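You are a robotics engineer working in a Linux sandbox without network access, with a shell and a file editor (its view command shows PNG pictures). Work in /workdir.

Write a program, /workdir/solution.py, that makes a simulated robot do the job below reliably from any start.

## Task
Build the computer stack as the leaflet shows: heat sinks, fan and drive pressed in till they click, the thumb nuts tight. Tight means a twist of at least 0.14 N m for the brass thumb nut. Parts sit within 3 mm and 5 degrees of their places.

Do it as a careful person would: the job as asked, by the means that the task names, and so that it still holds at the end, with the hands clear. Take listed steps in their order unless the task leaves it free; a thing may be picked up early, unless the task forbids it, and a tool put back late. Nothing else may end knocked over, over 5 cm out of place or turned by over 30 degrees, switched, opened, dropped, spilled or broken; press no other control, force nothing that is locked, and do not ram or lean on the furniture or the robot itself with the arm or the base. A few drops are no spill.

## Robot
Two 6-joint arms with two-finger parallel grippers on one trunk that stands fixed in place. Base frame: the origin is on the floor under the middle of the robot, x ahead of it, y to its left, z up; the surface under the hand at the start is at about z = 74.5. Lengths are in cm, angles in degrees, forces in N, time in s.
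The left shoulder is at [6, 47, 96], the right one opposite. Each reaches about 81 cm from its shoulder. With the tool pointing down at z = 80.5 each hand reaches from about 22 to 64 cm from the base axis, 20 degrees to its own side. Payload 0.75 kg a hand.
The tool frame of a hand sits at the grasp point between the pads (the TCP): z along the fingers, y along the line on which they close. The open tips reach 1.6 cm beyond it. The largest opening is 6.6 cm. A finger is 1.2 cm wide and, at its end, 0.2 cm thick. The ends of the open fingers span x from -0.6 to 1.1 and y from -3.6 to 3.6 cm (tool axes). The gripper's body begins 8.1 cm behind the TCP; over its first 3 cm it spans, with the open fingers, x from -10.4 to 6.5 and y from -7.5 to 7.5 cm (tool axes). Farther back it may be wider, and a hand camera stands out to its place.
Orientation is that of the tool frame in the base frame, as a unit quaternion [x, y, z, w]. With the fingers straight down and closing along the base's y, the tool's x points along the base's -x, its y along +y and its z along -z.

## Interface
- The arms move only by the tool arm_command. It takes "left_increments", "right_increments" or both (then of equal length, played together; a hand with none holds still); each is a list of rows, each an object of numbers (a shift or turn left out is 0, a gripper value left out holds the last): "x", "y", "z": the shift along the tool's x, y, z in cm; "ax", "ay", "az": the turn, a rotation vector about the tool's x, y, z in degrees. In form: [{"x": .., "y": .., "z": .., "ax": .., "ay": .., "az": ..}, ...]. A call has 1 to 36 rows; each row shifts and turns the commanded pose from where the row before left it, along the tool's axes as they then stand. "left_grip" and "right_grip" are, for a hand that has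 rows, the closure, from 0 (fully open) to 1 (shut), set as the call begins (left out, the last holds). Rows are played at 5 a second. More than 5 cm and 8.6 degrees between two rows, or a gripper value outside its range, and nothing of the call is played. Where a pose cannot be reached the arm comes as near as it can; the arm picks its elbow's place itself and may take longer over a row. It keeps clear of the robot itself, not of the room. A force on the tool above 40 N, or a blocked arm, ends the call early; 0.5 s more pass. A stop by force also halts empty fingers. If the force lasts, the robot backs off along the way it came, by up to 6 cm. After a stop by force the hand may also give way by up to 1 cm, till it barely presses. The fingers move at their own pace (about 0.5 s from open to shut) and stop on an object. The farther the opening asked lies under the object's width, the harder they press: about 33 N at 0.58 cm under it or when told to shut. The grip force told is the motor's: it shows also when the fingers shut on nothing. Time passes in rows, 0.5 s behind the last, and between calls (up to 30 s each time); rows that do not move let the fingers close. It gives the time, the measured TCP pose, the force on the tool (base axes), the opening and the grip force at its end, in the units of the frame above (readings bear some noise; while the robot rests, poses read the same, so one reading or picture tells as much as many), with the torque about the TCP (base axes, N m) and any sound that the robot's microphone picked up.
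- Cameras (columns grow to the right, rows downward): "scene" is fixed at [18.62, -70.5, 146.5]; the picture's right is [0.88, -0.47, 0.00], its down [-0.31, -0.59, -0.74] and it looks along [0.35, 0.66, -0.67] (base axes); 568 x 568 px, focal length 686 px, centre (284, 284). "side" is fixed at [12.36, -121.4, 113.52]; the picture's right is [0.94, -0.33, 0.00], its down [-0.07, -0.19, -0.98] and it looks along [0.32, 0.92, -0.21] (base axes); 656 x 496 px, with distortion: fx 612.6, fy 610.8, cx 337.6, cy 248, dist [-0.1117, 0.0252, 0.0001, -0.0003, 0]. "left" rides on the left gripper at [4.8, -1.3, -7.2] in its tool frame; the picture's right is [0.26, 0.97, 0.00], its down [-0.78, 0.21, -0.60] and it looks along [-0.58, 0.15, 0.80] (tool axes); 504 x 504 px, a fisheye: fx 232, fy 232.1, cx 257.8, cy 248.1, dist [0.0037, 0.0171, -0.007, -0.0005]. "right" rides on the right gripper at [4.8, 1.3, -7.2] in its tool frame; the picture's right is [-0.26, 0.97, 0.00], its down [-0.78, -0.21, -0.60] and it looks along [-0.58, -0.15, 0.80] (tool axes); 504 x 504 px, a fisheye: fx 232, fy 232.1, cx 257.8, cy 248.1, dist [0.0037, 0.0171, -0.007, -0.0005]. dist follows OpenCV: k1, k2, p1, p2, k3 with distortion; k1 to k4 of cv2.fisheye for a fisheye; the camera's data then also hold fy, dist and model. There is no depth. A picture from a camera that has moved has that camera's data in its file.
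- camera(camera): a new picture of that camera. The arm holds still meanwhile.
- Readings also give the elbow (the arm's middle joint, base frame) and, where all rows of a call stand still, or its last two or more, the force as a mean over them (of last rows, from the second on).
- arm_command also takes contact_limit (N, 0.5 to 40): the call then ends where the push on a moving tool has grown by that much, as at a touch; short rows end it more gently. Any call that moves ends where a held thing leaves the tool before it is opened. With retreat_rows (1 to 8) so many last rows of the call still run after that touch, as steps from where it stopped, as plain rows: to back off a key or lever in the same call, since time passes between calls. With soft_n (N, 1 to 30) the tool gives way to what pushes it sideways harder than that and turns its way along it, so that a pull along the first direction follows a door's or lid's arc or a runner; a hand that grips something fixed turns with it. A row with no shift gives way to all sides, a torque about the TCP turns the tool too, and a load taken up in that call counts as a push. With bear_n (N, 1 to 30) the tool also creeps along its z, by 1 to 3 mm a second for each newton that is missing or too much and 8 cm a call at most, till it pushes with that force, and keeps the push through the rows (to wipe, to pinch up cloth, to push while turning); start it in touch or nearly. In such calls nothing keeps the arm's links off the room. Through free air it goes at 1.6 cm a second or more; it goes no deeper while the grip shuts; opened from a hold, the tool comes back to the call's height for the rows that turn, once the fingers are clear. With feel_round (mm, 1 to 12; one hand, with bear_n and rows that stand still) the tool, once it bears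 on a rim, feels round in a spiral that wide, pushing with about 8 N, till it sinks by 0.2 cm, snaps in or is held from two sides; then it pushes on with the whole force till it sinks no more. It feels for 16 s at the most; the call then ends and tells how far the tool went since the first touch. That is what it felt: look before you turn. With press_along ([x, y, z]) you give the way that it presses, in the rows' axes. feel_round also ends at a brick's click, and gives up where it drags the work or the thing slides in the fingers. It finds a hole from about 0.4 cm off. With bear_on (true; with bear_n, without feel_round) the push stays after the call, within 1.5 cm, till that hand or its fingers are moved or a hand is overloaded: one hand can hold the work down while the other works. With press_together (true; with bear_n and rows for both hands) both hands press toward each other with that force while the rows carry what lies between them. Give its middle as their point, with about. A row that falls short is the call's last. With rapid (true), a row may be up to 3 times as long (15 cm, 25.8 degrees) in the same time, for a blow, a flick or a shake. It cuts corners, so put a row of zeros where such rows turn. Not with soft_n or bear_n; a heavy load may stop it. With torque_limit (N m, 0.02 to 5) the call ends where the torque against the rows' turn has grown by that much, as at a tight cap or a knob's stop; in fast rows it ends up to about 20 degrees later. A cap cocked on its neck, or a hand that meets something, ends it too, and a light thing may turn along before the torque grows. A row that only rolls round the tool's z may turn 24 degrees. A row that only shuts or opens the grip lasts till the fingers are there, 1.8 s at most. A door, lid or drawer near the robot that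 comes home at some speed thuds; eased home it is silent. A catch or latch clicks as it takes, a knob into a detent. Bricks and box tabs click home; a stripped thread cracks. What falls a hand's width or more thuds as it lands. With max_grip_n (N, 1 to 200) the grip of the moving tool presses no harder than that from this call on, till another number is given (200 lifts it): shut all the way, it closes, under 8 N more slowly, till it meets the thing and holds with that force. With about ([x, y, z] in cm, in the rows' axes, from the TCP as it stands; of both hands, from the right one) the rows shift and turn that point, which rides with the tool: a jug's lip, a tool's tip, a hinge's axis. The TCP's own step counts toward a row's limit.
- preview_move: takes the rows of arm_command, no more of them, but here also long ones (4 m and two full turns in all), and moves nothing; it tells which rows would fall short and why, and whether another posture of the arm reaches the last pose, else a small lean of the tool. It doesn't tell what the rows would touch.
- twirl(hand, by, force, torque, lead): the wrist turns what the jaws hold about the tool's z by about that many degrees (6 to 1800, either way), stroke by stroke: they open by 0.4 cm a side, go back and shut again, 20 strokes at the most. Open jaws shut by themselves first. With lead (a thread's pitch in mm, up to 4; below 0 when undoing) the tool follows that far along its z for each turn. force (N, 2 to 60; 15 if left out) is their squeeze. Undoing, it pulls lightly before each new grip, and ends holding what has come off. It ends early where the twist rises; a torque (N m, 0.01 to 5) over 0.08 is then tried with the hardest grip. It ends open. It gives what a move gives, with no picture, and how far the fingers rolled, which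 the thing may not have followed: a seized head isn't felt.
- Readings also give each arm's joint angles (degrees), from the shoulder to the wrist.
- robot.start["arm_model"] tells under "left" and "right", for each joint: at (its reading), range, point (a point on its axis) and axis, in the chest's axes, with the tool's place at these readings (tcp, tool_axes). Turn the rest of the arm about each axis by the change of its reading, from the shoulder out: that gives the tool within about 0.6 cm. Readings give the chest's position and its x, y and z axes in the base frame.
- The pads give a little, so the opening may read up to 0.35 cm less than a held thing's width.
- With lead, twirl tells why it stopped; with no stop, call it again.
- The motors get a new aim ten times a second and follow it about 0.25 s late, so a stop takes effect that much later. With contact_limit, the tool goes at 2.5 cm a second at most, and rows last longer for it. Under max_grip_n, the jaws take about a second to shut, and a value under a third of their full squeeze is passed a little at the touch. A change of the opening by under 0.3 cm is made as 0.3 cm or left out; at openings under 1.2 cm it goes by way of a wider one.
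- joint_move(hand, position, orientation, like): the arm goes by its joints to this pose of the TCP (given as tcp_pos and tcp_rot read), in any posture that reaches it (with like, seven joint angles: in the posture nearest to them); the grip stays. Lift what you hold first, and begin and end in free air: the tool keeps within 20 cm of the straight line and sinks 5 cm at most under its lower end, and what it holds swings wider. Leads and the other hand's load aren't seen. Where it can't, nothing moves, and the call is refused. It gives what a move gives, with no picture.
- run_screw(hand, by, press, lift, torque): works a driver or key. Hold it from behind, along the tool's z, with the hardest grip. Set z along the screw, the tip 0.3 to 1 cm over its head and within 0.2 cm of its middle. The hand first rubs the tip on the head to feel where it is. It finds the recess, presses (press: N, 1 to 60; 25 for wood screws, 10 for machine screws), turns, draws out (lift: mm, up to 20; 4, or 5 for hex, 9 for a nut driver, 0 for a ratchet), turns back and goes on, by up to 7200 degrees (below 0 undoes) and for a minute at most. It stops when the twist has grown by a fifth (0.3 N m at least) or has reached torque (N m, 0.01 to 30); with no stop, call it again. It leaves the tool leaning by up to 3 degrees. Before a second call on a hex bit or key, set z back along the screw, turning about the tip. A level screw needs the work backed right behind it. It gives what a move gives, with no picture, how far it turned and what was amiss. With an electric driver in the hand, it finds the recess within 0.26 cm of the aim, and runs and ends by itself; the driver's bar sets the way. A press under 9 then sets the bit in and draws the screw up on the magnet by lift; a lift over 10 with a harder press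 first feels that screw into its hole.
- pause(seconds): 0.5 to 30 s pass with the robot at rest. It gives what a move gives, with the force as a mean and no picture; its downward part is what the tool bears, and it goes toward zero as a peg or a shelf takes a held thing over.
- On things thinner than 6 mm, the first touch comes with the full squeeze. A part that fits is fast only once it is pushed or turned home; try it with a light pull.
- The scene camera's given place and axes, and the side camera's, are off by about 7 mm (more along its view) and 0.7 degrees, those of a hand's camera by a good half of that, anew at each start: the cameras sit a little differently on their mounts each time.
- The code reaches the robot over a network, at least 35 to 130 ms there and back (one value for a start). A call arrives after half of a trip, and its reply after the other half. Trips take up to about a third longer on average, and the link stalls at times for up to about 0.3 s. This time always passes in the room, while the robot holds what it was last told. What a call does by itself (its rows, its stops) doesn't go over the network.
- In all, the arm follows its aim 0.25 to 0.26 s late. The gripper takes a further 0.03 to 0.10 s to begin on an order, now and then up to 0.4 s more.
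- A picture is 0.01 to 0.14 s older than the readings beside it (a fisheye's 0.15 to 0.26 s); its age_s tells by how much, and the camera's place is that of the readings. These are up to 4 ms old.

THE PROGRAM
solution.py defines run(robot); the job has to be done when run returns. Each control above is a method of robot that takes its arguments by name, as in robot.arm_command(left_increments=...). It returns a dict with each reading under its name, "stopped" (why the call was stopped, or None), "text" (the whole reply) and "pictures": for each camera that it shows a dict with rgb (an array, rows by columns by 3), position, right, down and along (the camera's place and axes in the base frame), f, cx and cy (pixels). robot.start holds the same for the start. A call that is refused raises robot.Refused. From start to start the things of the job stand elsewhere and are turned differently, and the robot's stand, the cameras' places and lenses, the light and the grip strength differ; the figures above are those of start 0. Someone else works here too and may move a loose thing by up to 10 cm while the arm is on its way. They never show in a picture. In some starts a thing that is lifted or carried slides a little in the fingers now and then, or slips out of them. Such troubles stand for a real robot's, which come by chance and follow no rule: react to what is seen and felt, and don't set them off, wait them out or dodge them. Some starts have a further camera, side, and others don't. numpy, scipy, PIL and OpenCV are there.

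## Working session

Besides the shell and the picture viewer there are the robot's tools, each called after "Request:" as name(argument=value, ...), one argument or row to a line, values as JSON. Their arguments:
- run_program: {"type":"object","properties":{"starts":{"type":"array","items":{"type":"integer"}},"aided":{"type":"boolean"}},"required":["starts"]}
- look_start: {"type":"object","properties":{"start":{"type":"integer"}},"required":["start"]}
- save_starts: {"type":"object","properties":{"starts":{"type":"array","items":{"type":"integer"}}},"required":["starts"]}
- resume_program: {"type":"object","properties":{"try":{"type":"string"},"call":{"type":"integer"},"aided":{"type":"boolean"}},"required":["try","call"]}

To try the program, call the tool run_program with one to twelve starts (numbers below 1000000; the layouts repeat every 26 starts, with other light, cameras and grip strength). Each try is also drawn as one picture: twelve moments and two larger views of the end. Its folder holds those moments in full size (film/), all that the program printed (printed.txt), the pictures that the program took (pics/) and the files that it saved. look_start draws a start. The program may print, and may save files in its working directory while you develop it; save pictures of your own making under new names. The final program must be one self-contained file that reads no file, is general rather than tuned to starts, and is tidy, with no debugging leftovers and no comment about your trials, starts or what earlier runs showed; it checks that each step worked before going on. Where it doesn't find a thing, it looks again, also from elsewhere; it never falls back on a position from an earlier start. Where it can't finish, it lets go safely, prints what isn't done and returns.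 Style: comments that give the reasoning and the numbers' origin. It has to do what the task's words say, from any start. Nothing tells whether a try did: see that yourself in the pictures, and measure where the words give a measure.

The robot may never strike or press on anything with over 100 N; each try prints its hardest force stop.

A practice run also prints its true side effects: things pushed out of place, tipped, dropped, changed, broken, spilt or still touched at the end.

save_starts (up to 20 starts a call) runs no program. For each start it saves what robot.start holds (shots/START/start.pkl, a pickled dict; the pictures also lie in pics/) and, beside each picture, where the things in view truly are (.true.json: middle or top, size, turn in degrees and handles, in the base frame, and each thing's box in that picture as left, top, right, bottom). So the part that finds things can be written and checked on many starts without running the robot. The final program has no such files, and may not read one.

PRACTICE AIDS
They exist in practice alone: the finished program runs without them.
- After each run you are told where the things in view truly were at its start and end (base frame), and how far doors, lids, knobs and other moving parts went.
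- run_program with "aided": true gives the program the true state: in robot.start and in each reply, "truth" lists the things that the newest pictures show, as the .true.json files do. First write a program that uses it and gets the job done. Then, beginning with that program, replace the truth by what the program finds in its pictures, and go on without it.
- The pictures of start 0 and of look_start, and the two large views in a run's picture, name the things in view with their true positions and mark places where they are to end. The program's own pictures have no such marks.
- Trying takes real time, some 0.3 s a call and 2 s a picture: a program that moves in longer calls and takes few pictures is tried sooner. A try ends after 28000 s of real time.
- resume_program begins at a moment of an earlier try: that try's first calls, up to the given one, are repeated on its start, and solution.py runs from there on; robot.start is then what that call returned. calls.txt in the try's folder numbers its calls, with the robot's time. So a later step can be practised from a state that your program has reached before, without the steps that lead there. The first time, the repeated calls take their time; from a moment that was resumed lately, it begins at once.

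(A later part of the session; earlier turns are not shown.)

View /workdir/v/a.png

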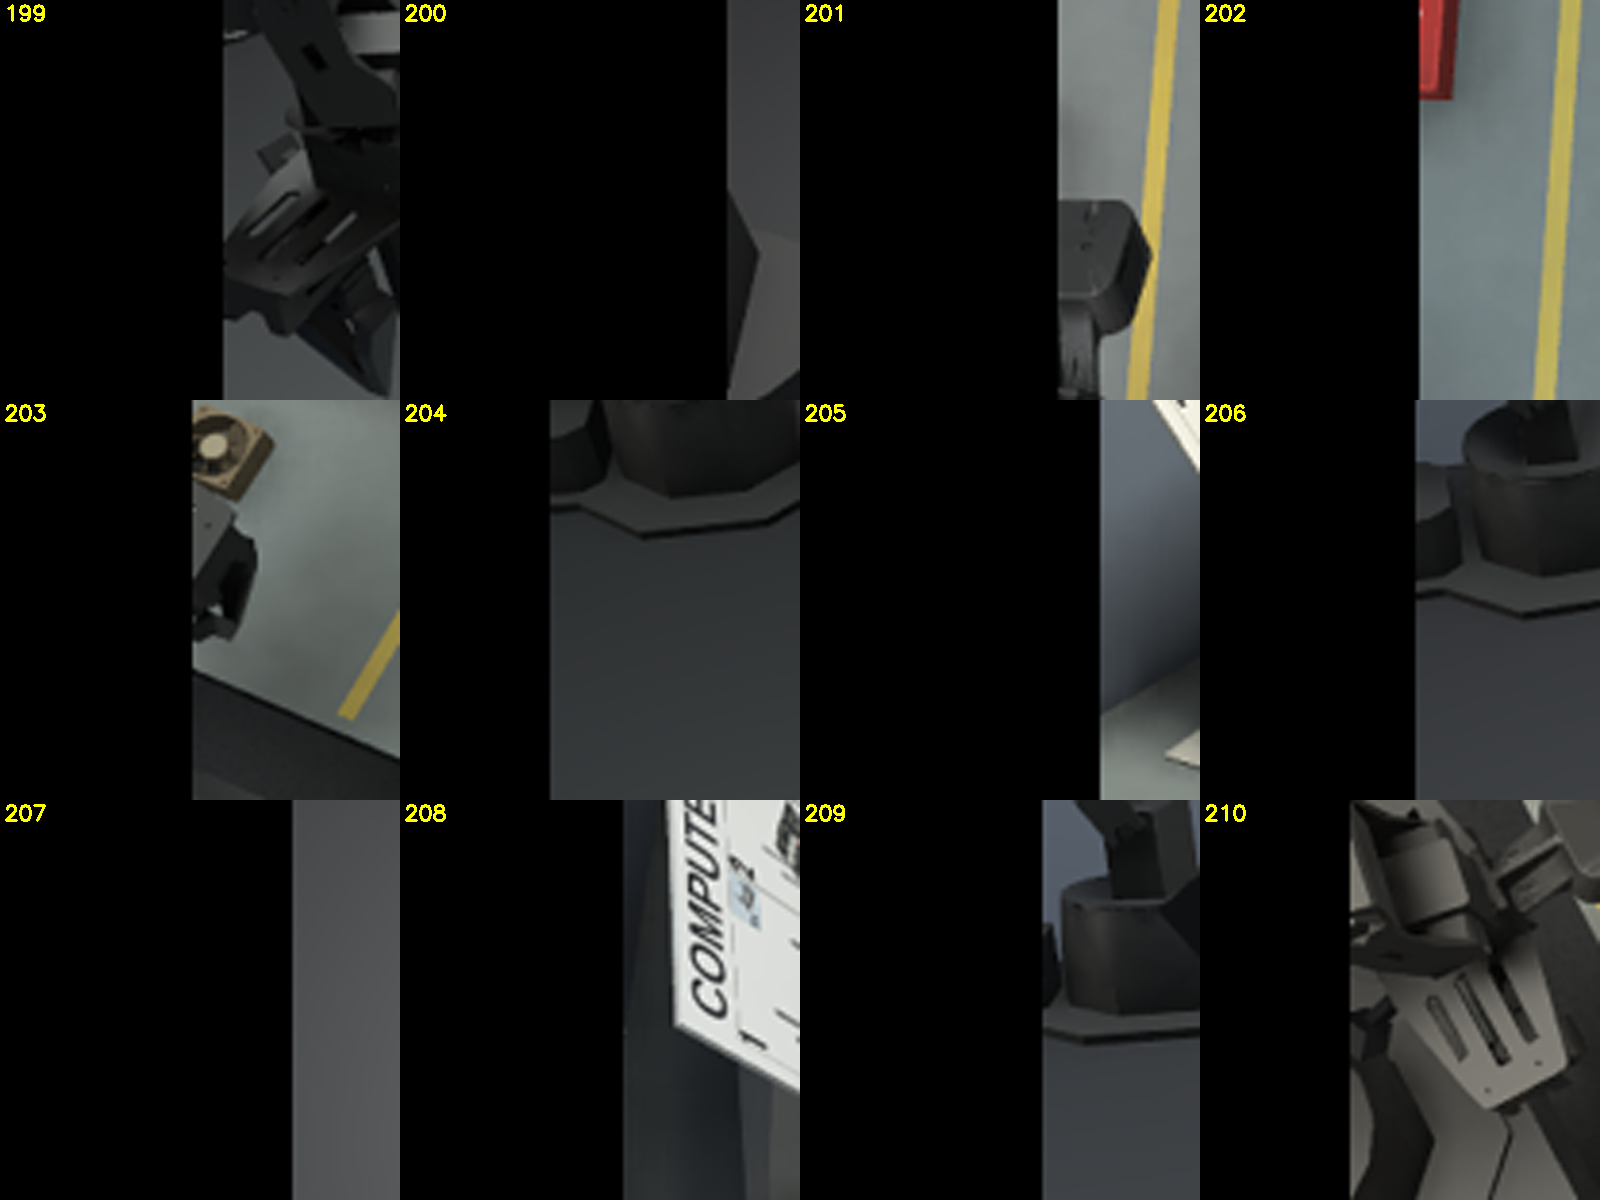

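View /workdir/runs/051_start200/film.png

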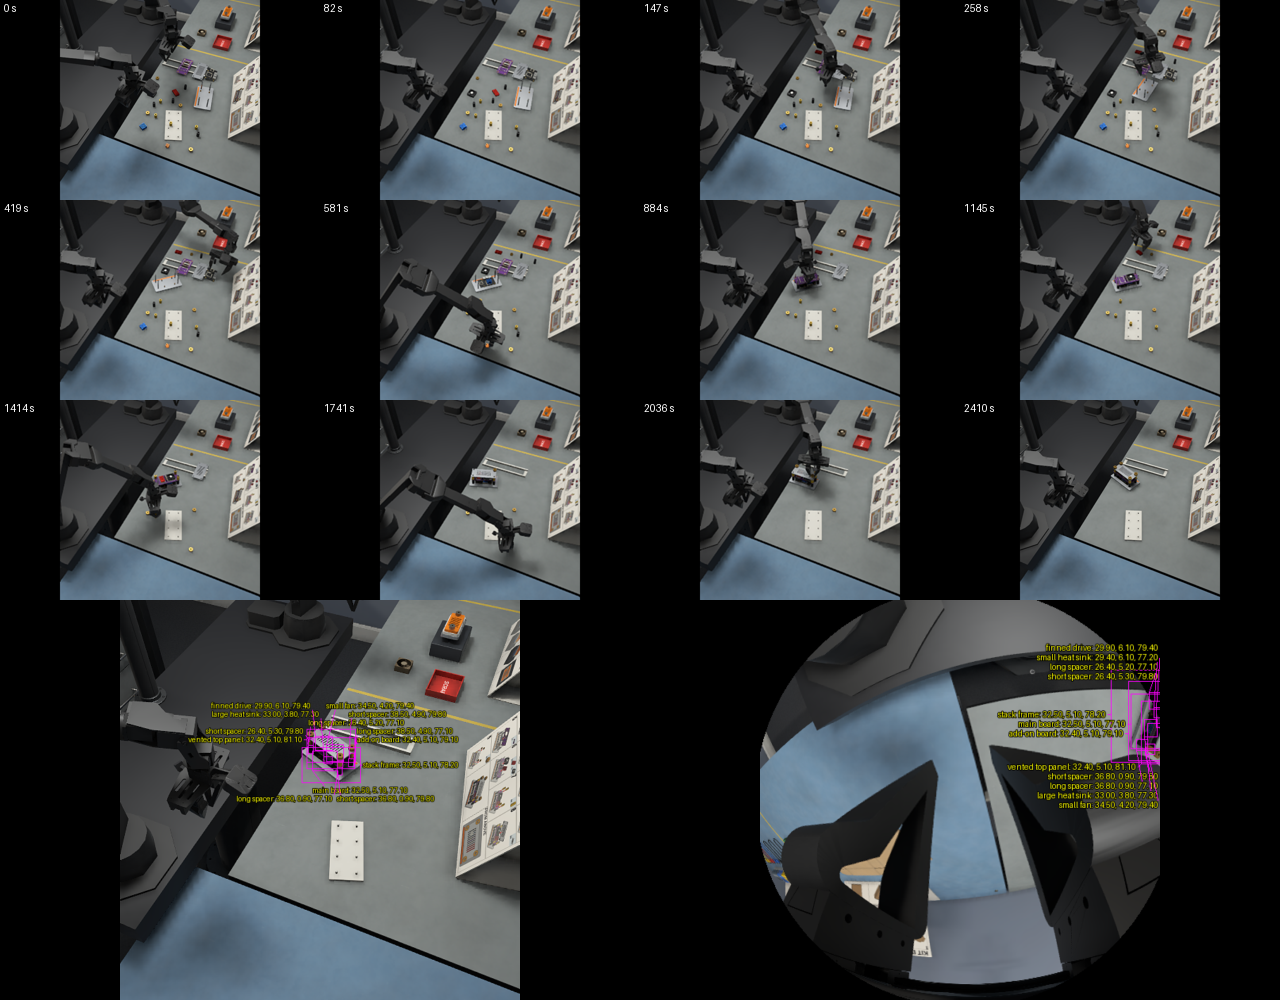

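```bash
cd /workdir && python - <<'EOF'
import glob,cv2,numpy as np
tiles=[]
for s in range(199,211):
    im=cv2.imread(sorted(glob.glob(f'/workdir/runs/051_start{s}/film/11_*.png'))[-1])[:,120:520]
    im=cv2.resize(im,(480,480),interpolation=cv2.INTER_CUBIC); cv2.putText(im,str(s),(4,20),0,.7,(0,255,255),2); tiles.append(im)
cv2.imwrite('/workdir/v/a.png',np.vstack([np.hstack(tiles[i:i+4]) for i in (0,4,8)]))
EOF
```

```text
(no output)
```

View /workdir/v/a.png

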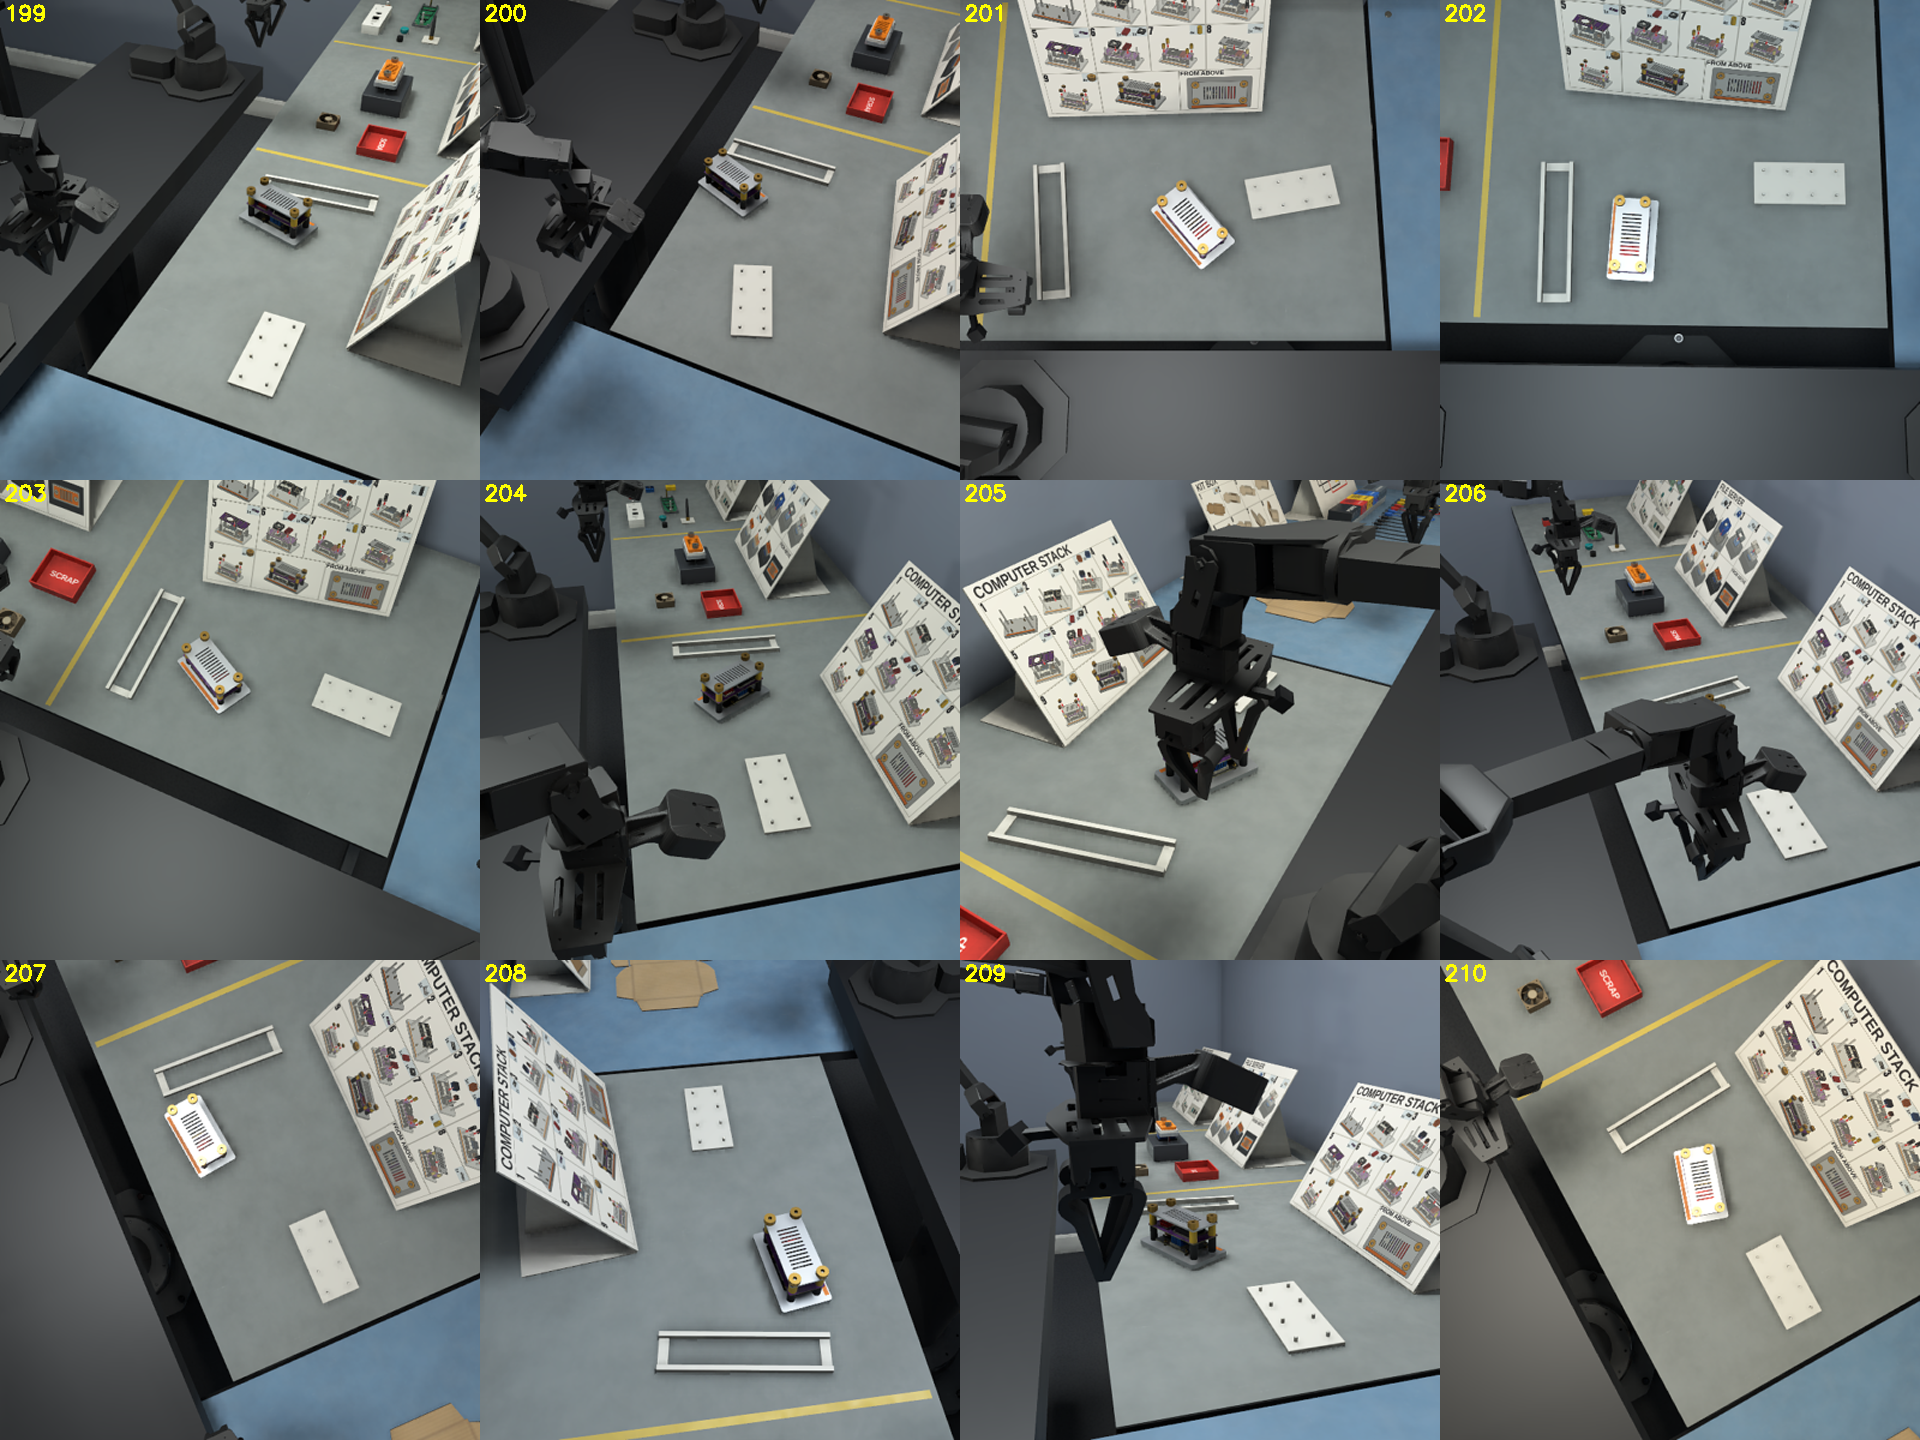

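```bash
cd /workdir && python - <<'EOF'
import glob,cv2,numpy as np,json
ends={199:(40.5,10.7),200:(32.5,5.1),201:(40.8,17),202:(39.9,8.2),203:(44.8,17),204:(48.3,18.3),205:(38.9,19.1),206:(42.8,15.2),207:(37.8,14.7),208:(41.5,13.2),209:(40.2,12.8),210:(49.8,22.3)}
tiles=[]
for s,(u,v) in {201:(232,222),203:(212,192),210:(260,222),207:(198,172)}.items():
    im=cv2.imread(sorted(glob.glob(f'/workdir/runs/051_start{s}/film/11_*.png'))[-1])[:,120:520]
    u,v=int(u/1.2),int(v/1.2); im=cv2.resize(im[v-45:v+45,u-45:u+45],(400,400),interpolation=cv2.INTER_CUBIC); cv2.putText(im,str(s),(4,20),0,.7,(0,255,255),2); tiles.append(im)
for s in (201,203,205,206):
    fs=sorted(glob.glob(f'/workdir/runs/051_start{s}/pics/*left.png'),key=lambda p:int(p.split('/')[-1].split('_')[0]))
    for f in (fs[-2],fs[-12]):
        im=cv2.resize(cv2.imread(f),(400,400),interpolation=cv2.INTER_AREA); cv2.putText(im,f'{s} '+f.split('/')[-1][:4],(4,20),0,.7,(0,255,255),2); tiles.append(im)
cv2.imwrite('/workdir/v/a.png',np.vstack([np.hstack(tiles[i:i+4]) for i in (0,4,8)]))
EOF
```

```text
(no output)
```

View /workdir/v/a.png

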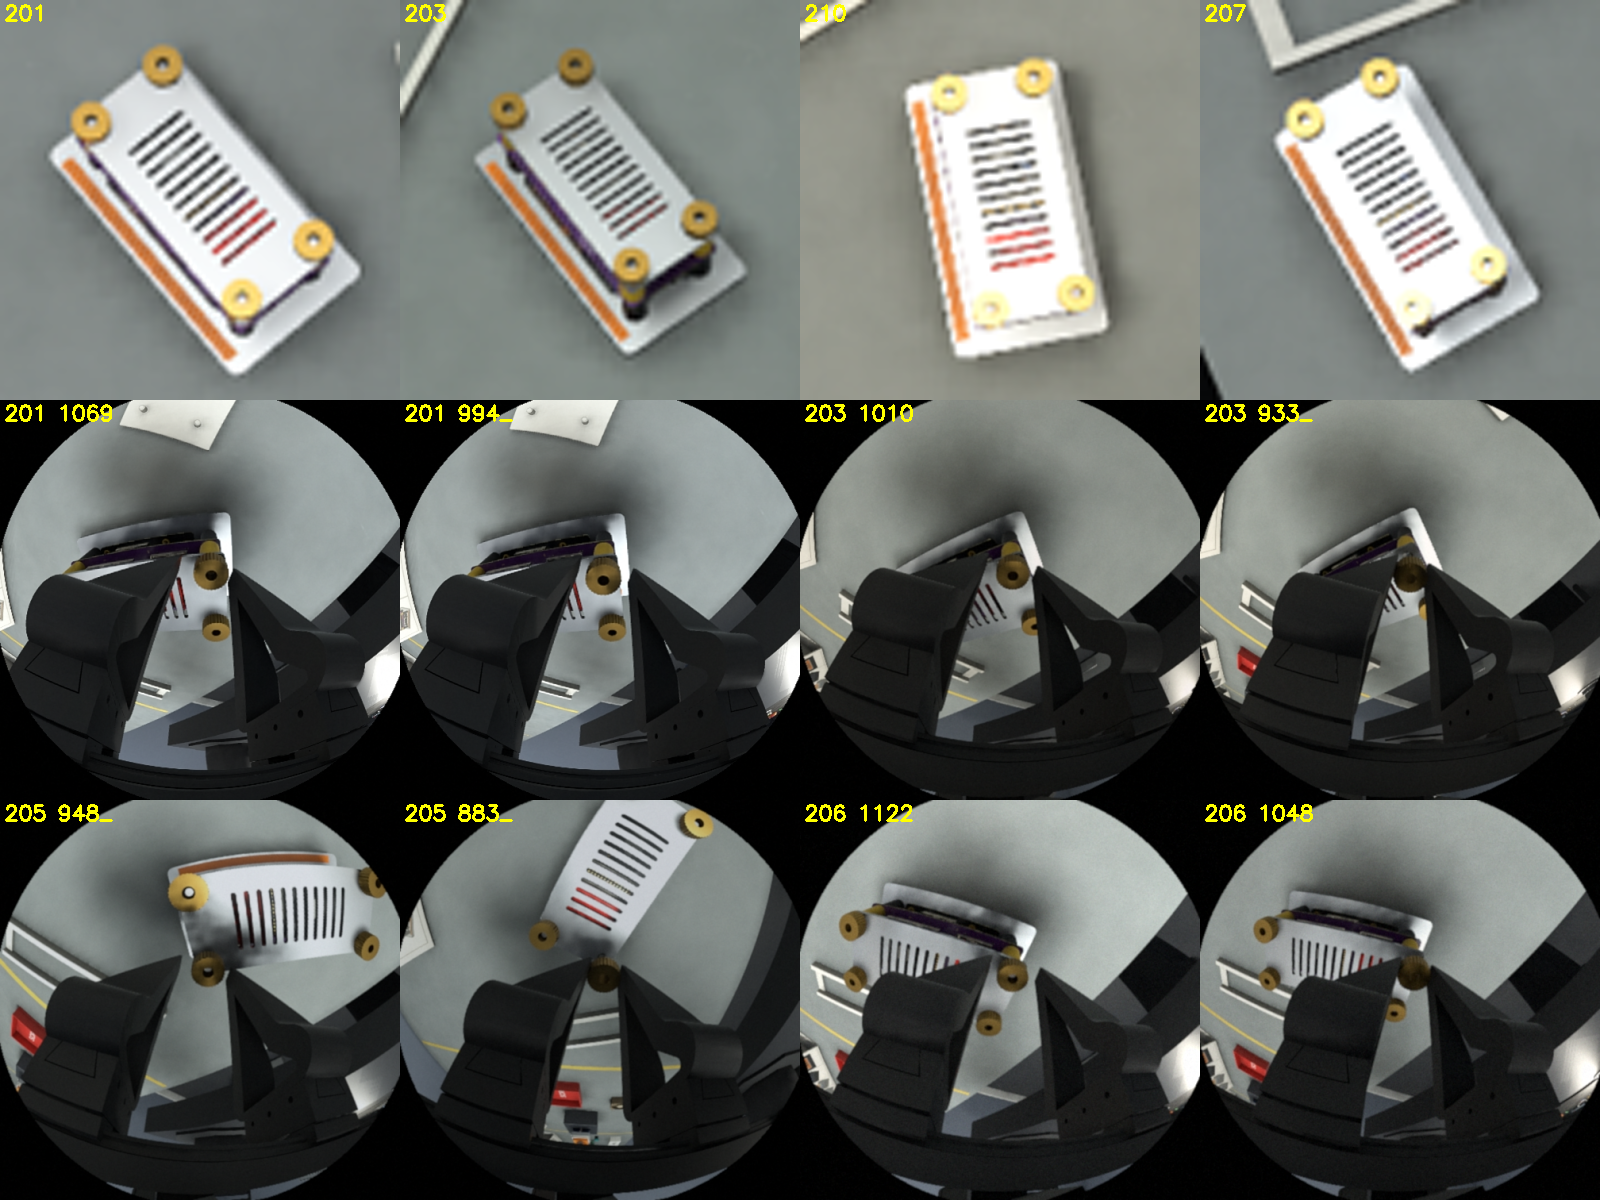

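```bash
cd /workdir && cmp solution.py /tmp/solution_051.py && cp solution.py /workdir/dev/solution_051_validated.py && cat > solution.py <<'EOF'
DROPS={'main board':.25,'add-on board':.3,'top panel':.3,'fan':.2,'drive':.2,'large heat sink':.2,'small heat sink':.2,'thumb nut':.12,'any':.08}
exec(open('/workdir/dev/harness.py').read())
EOF
```

```text
(no output)
```

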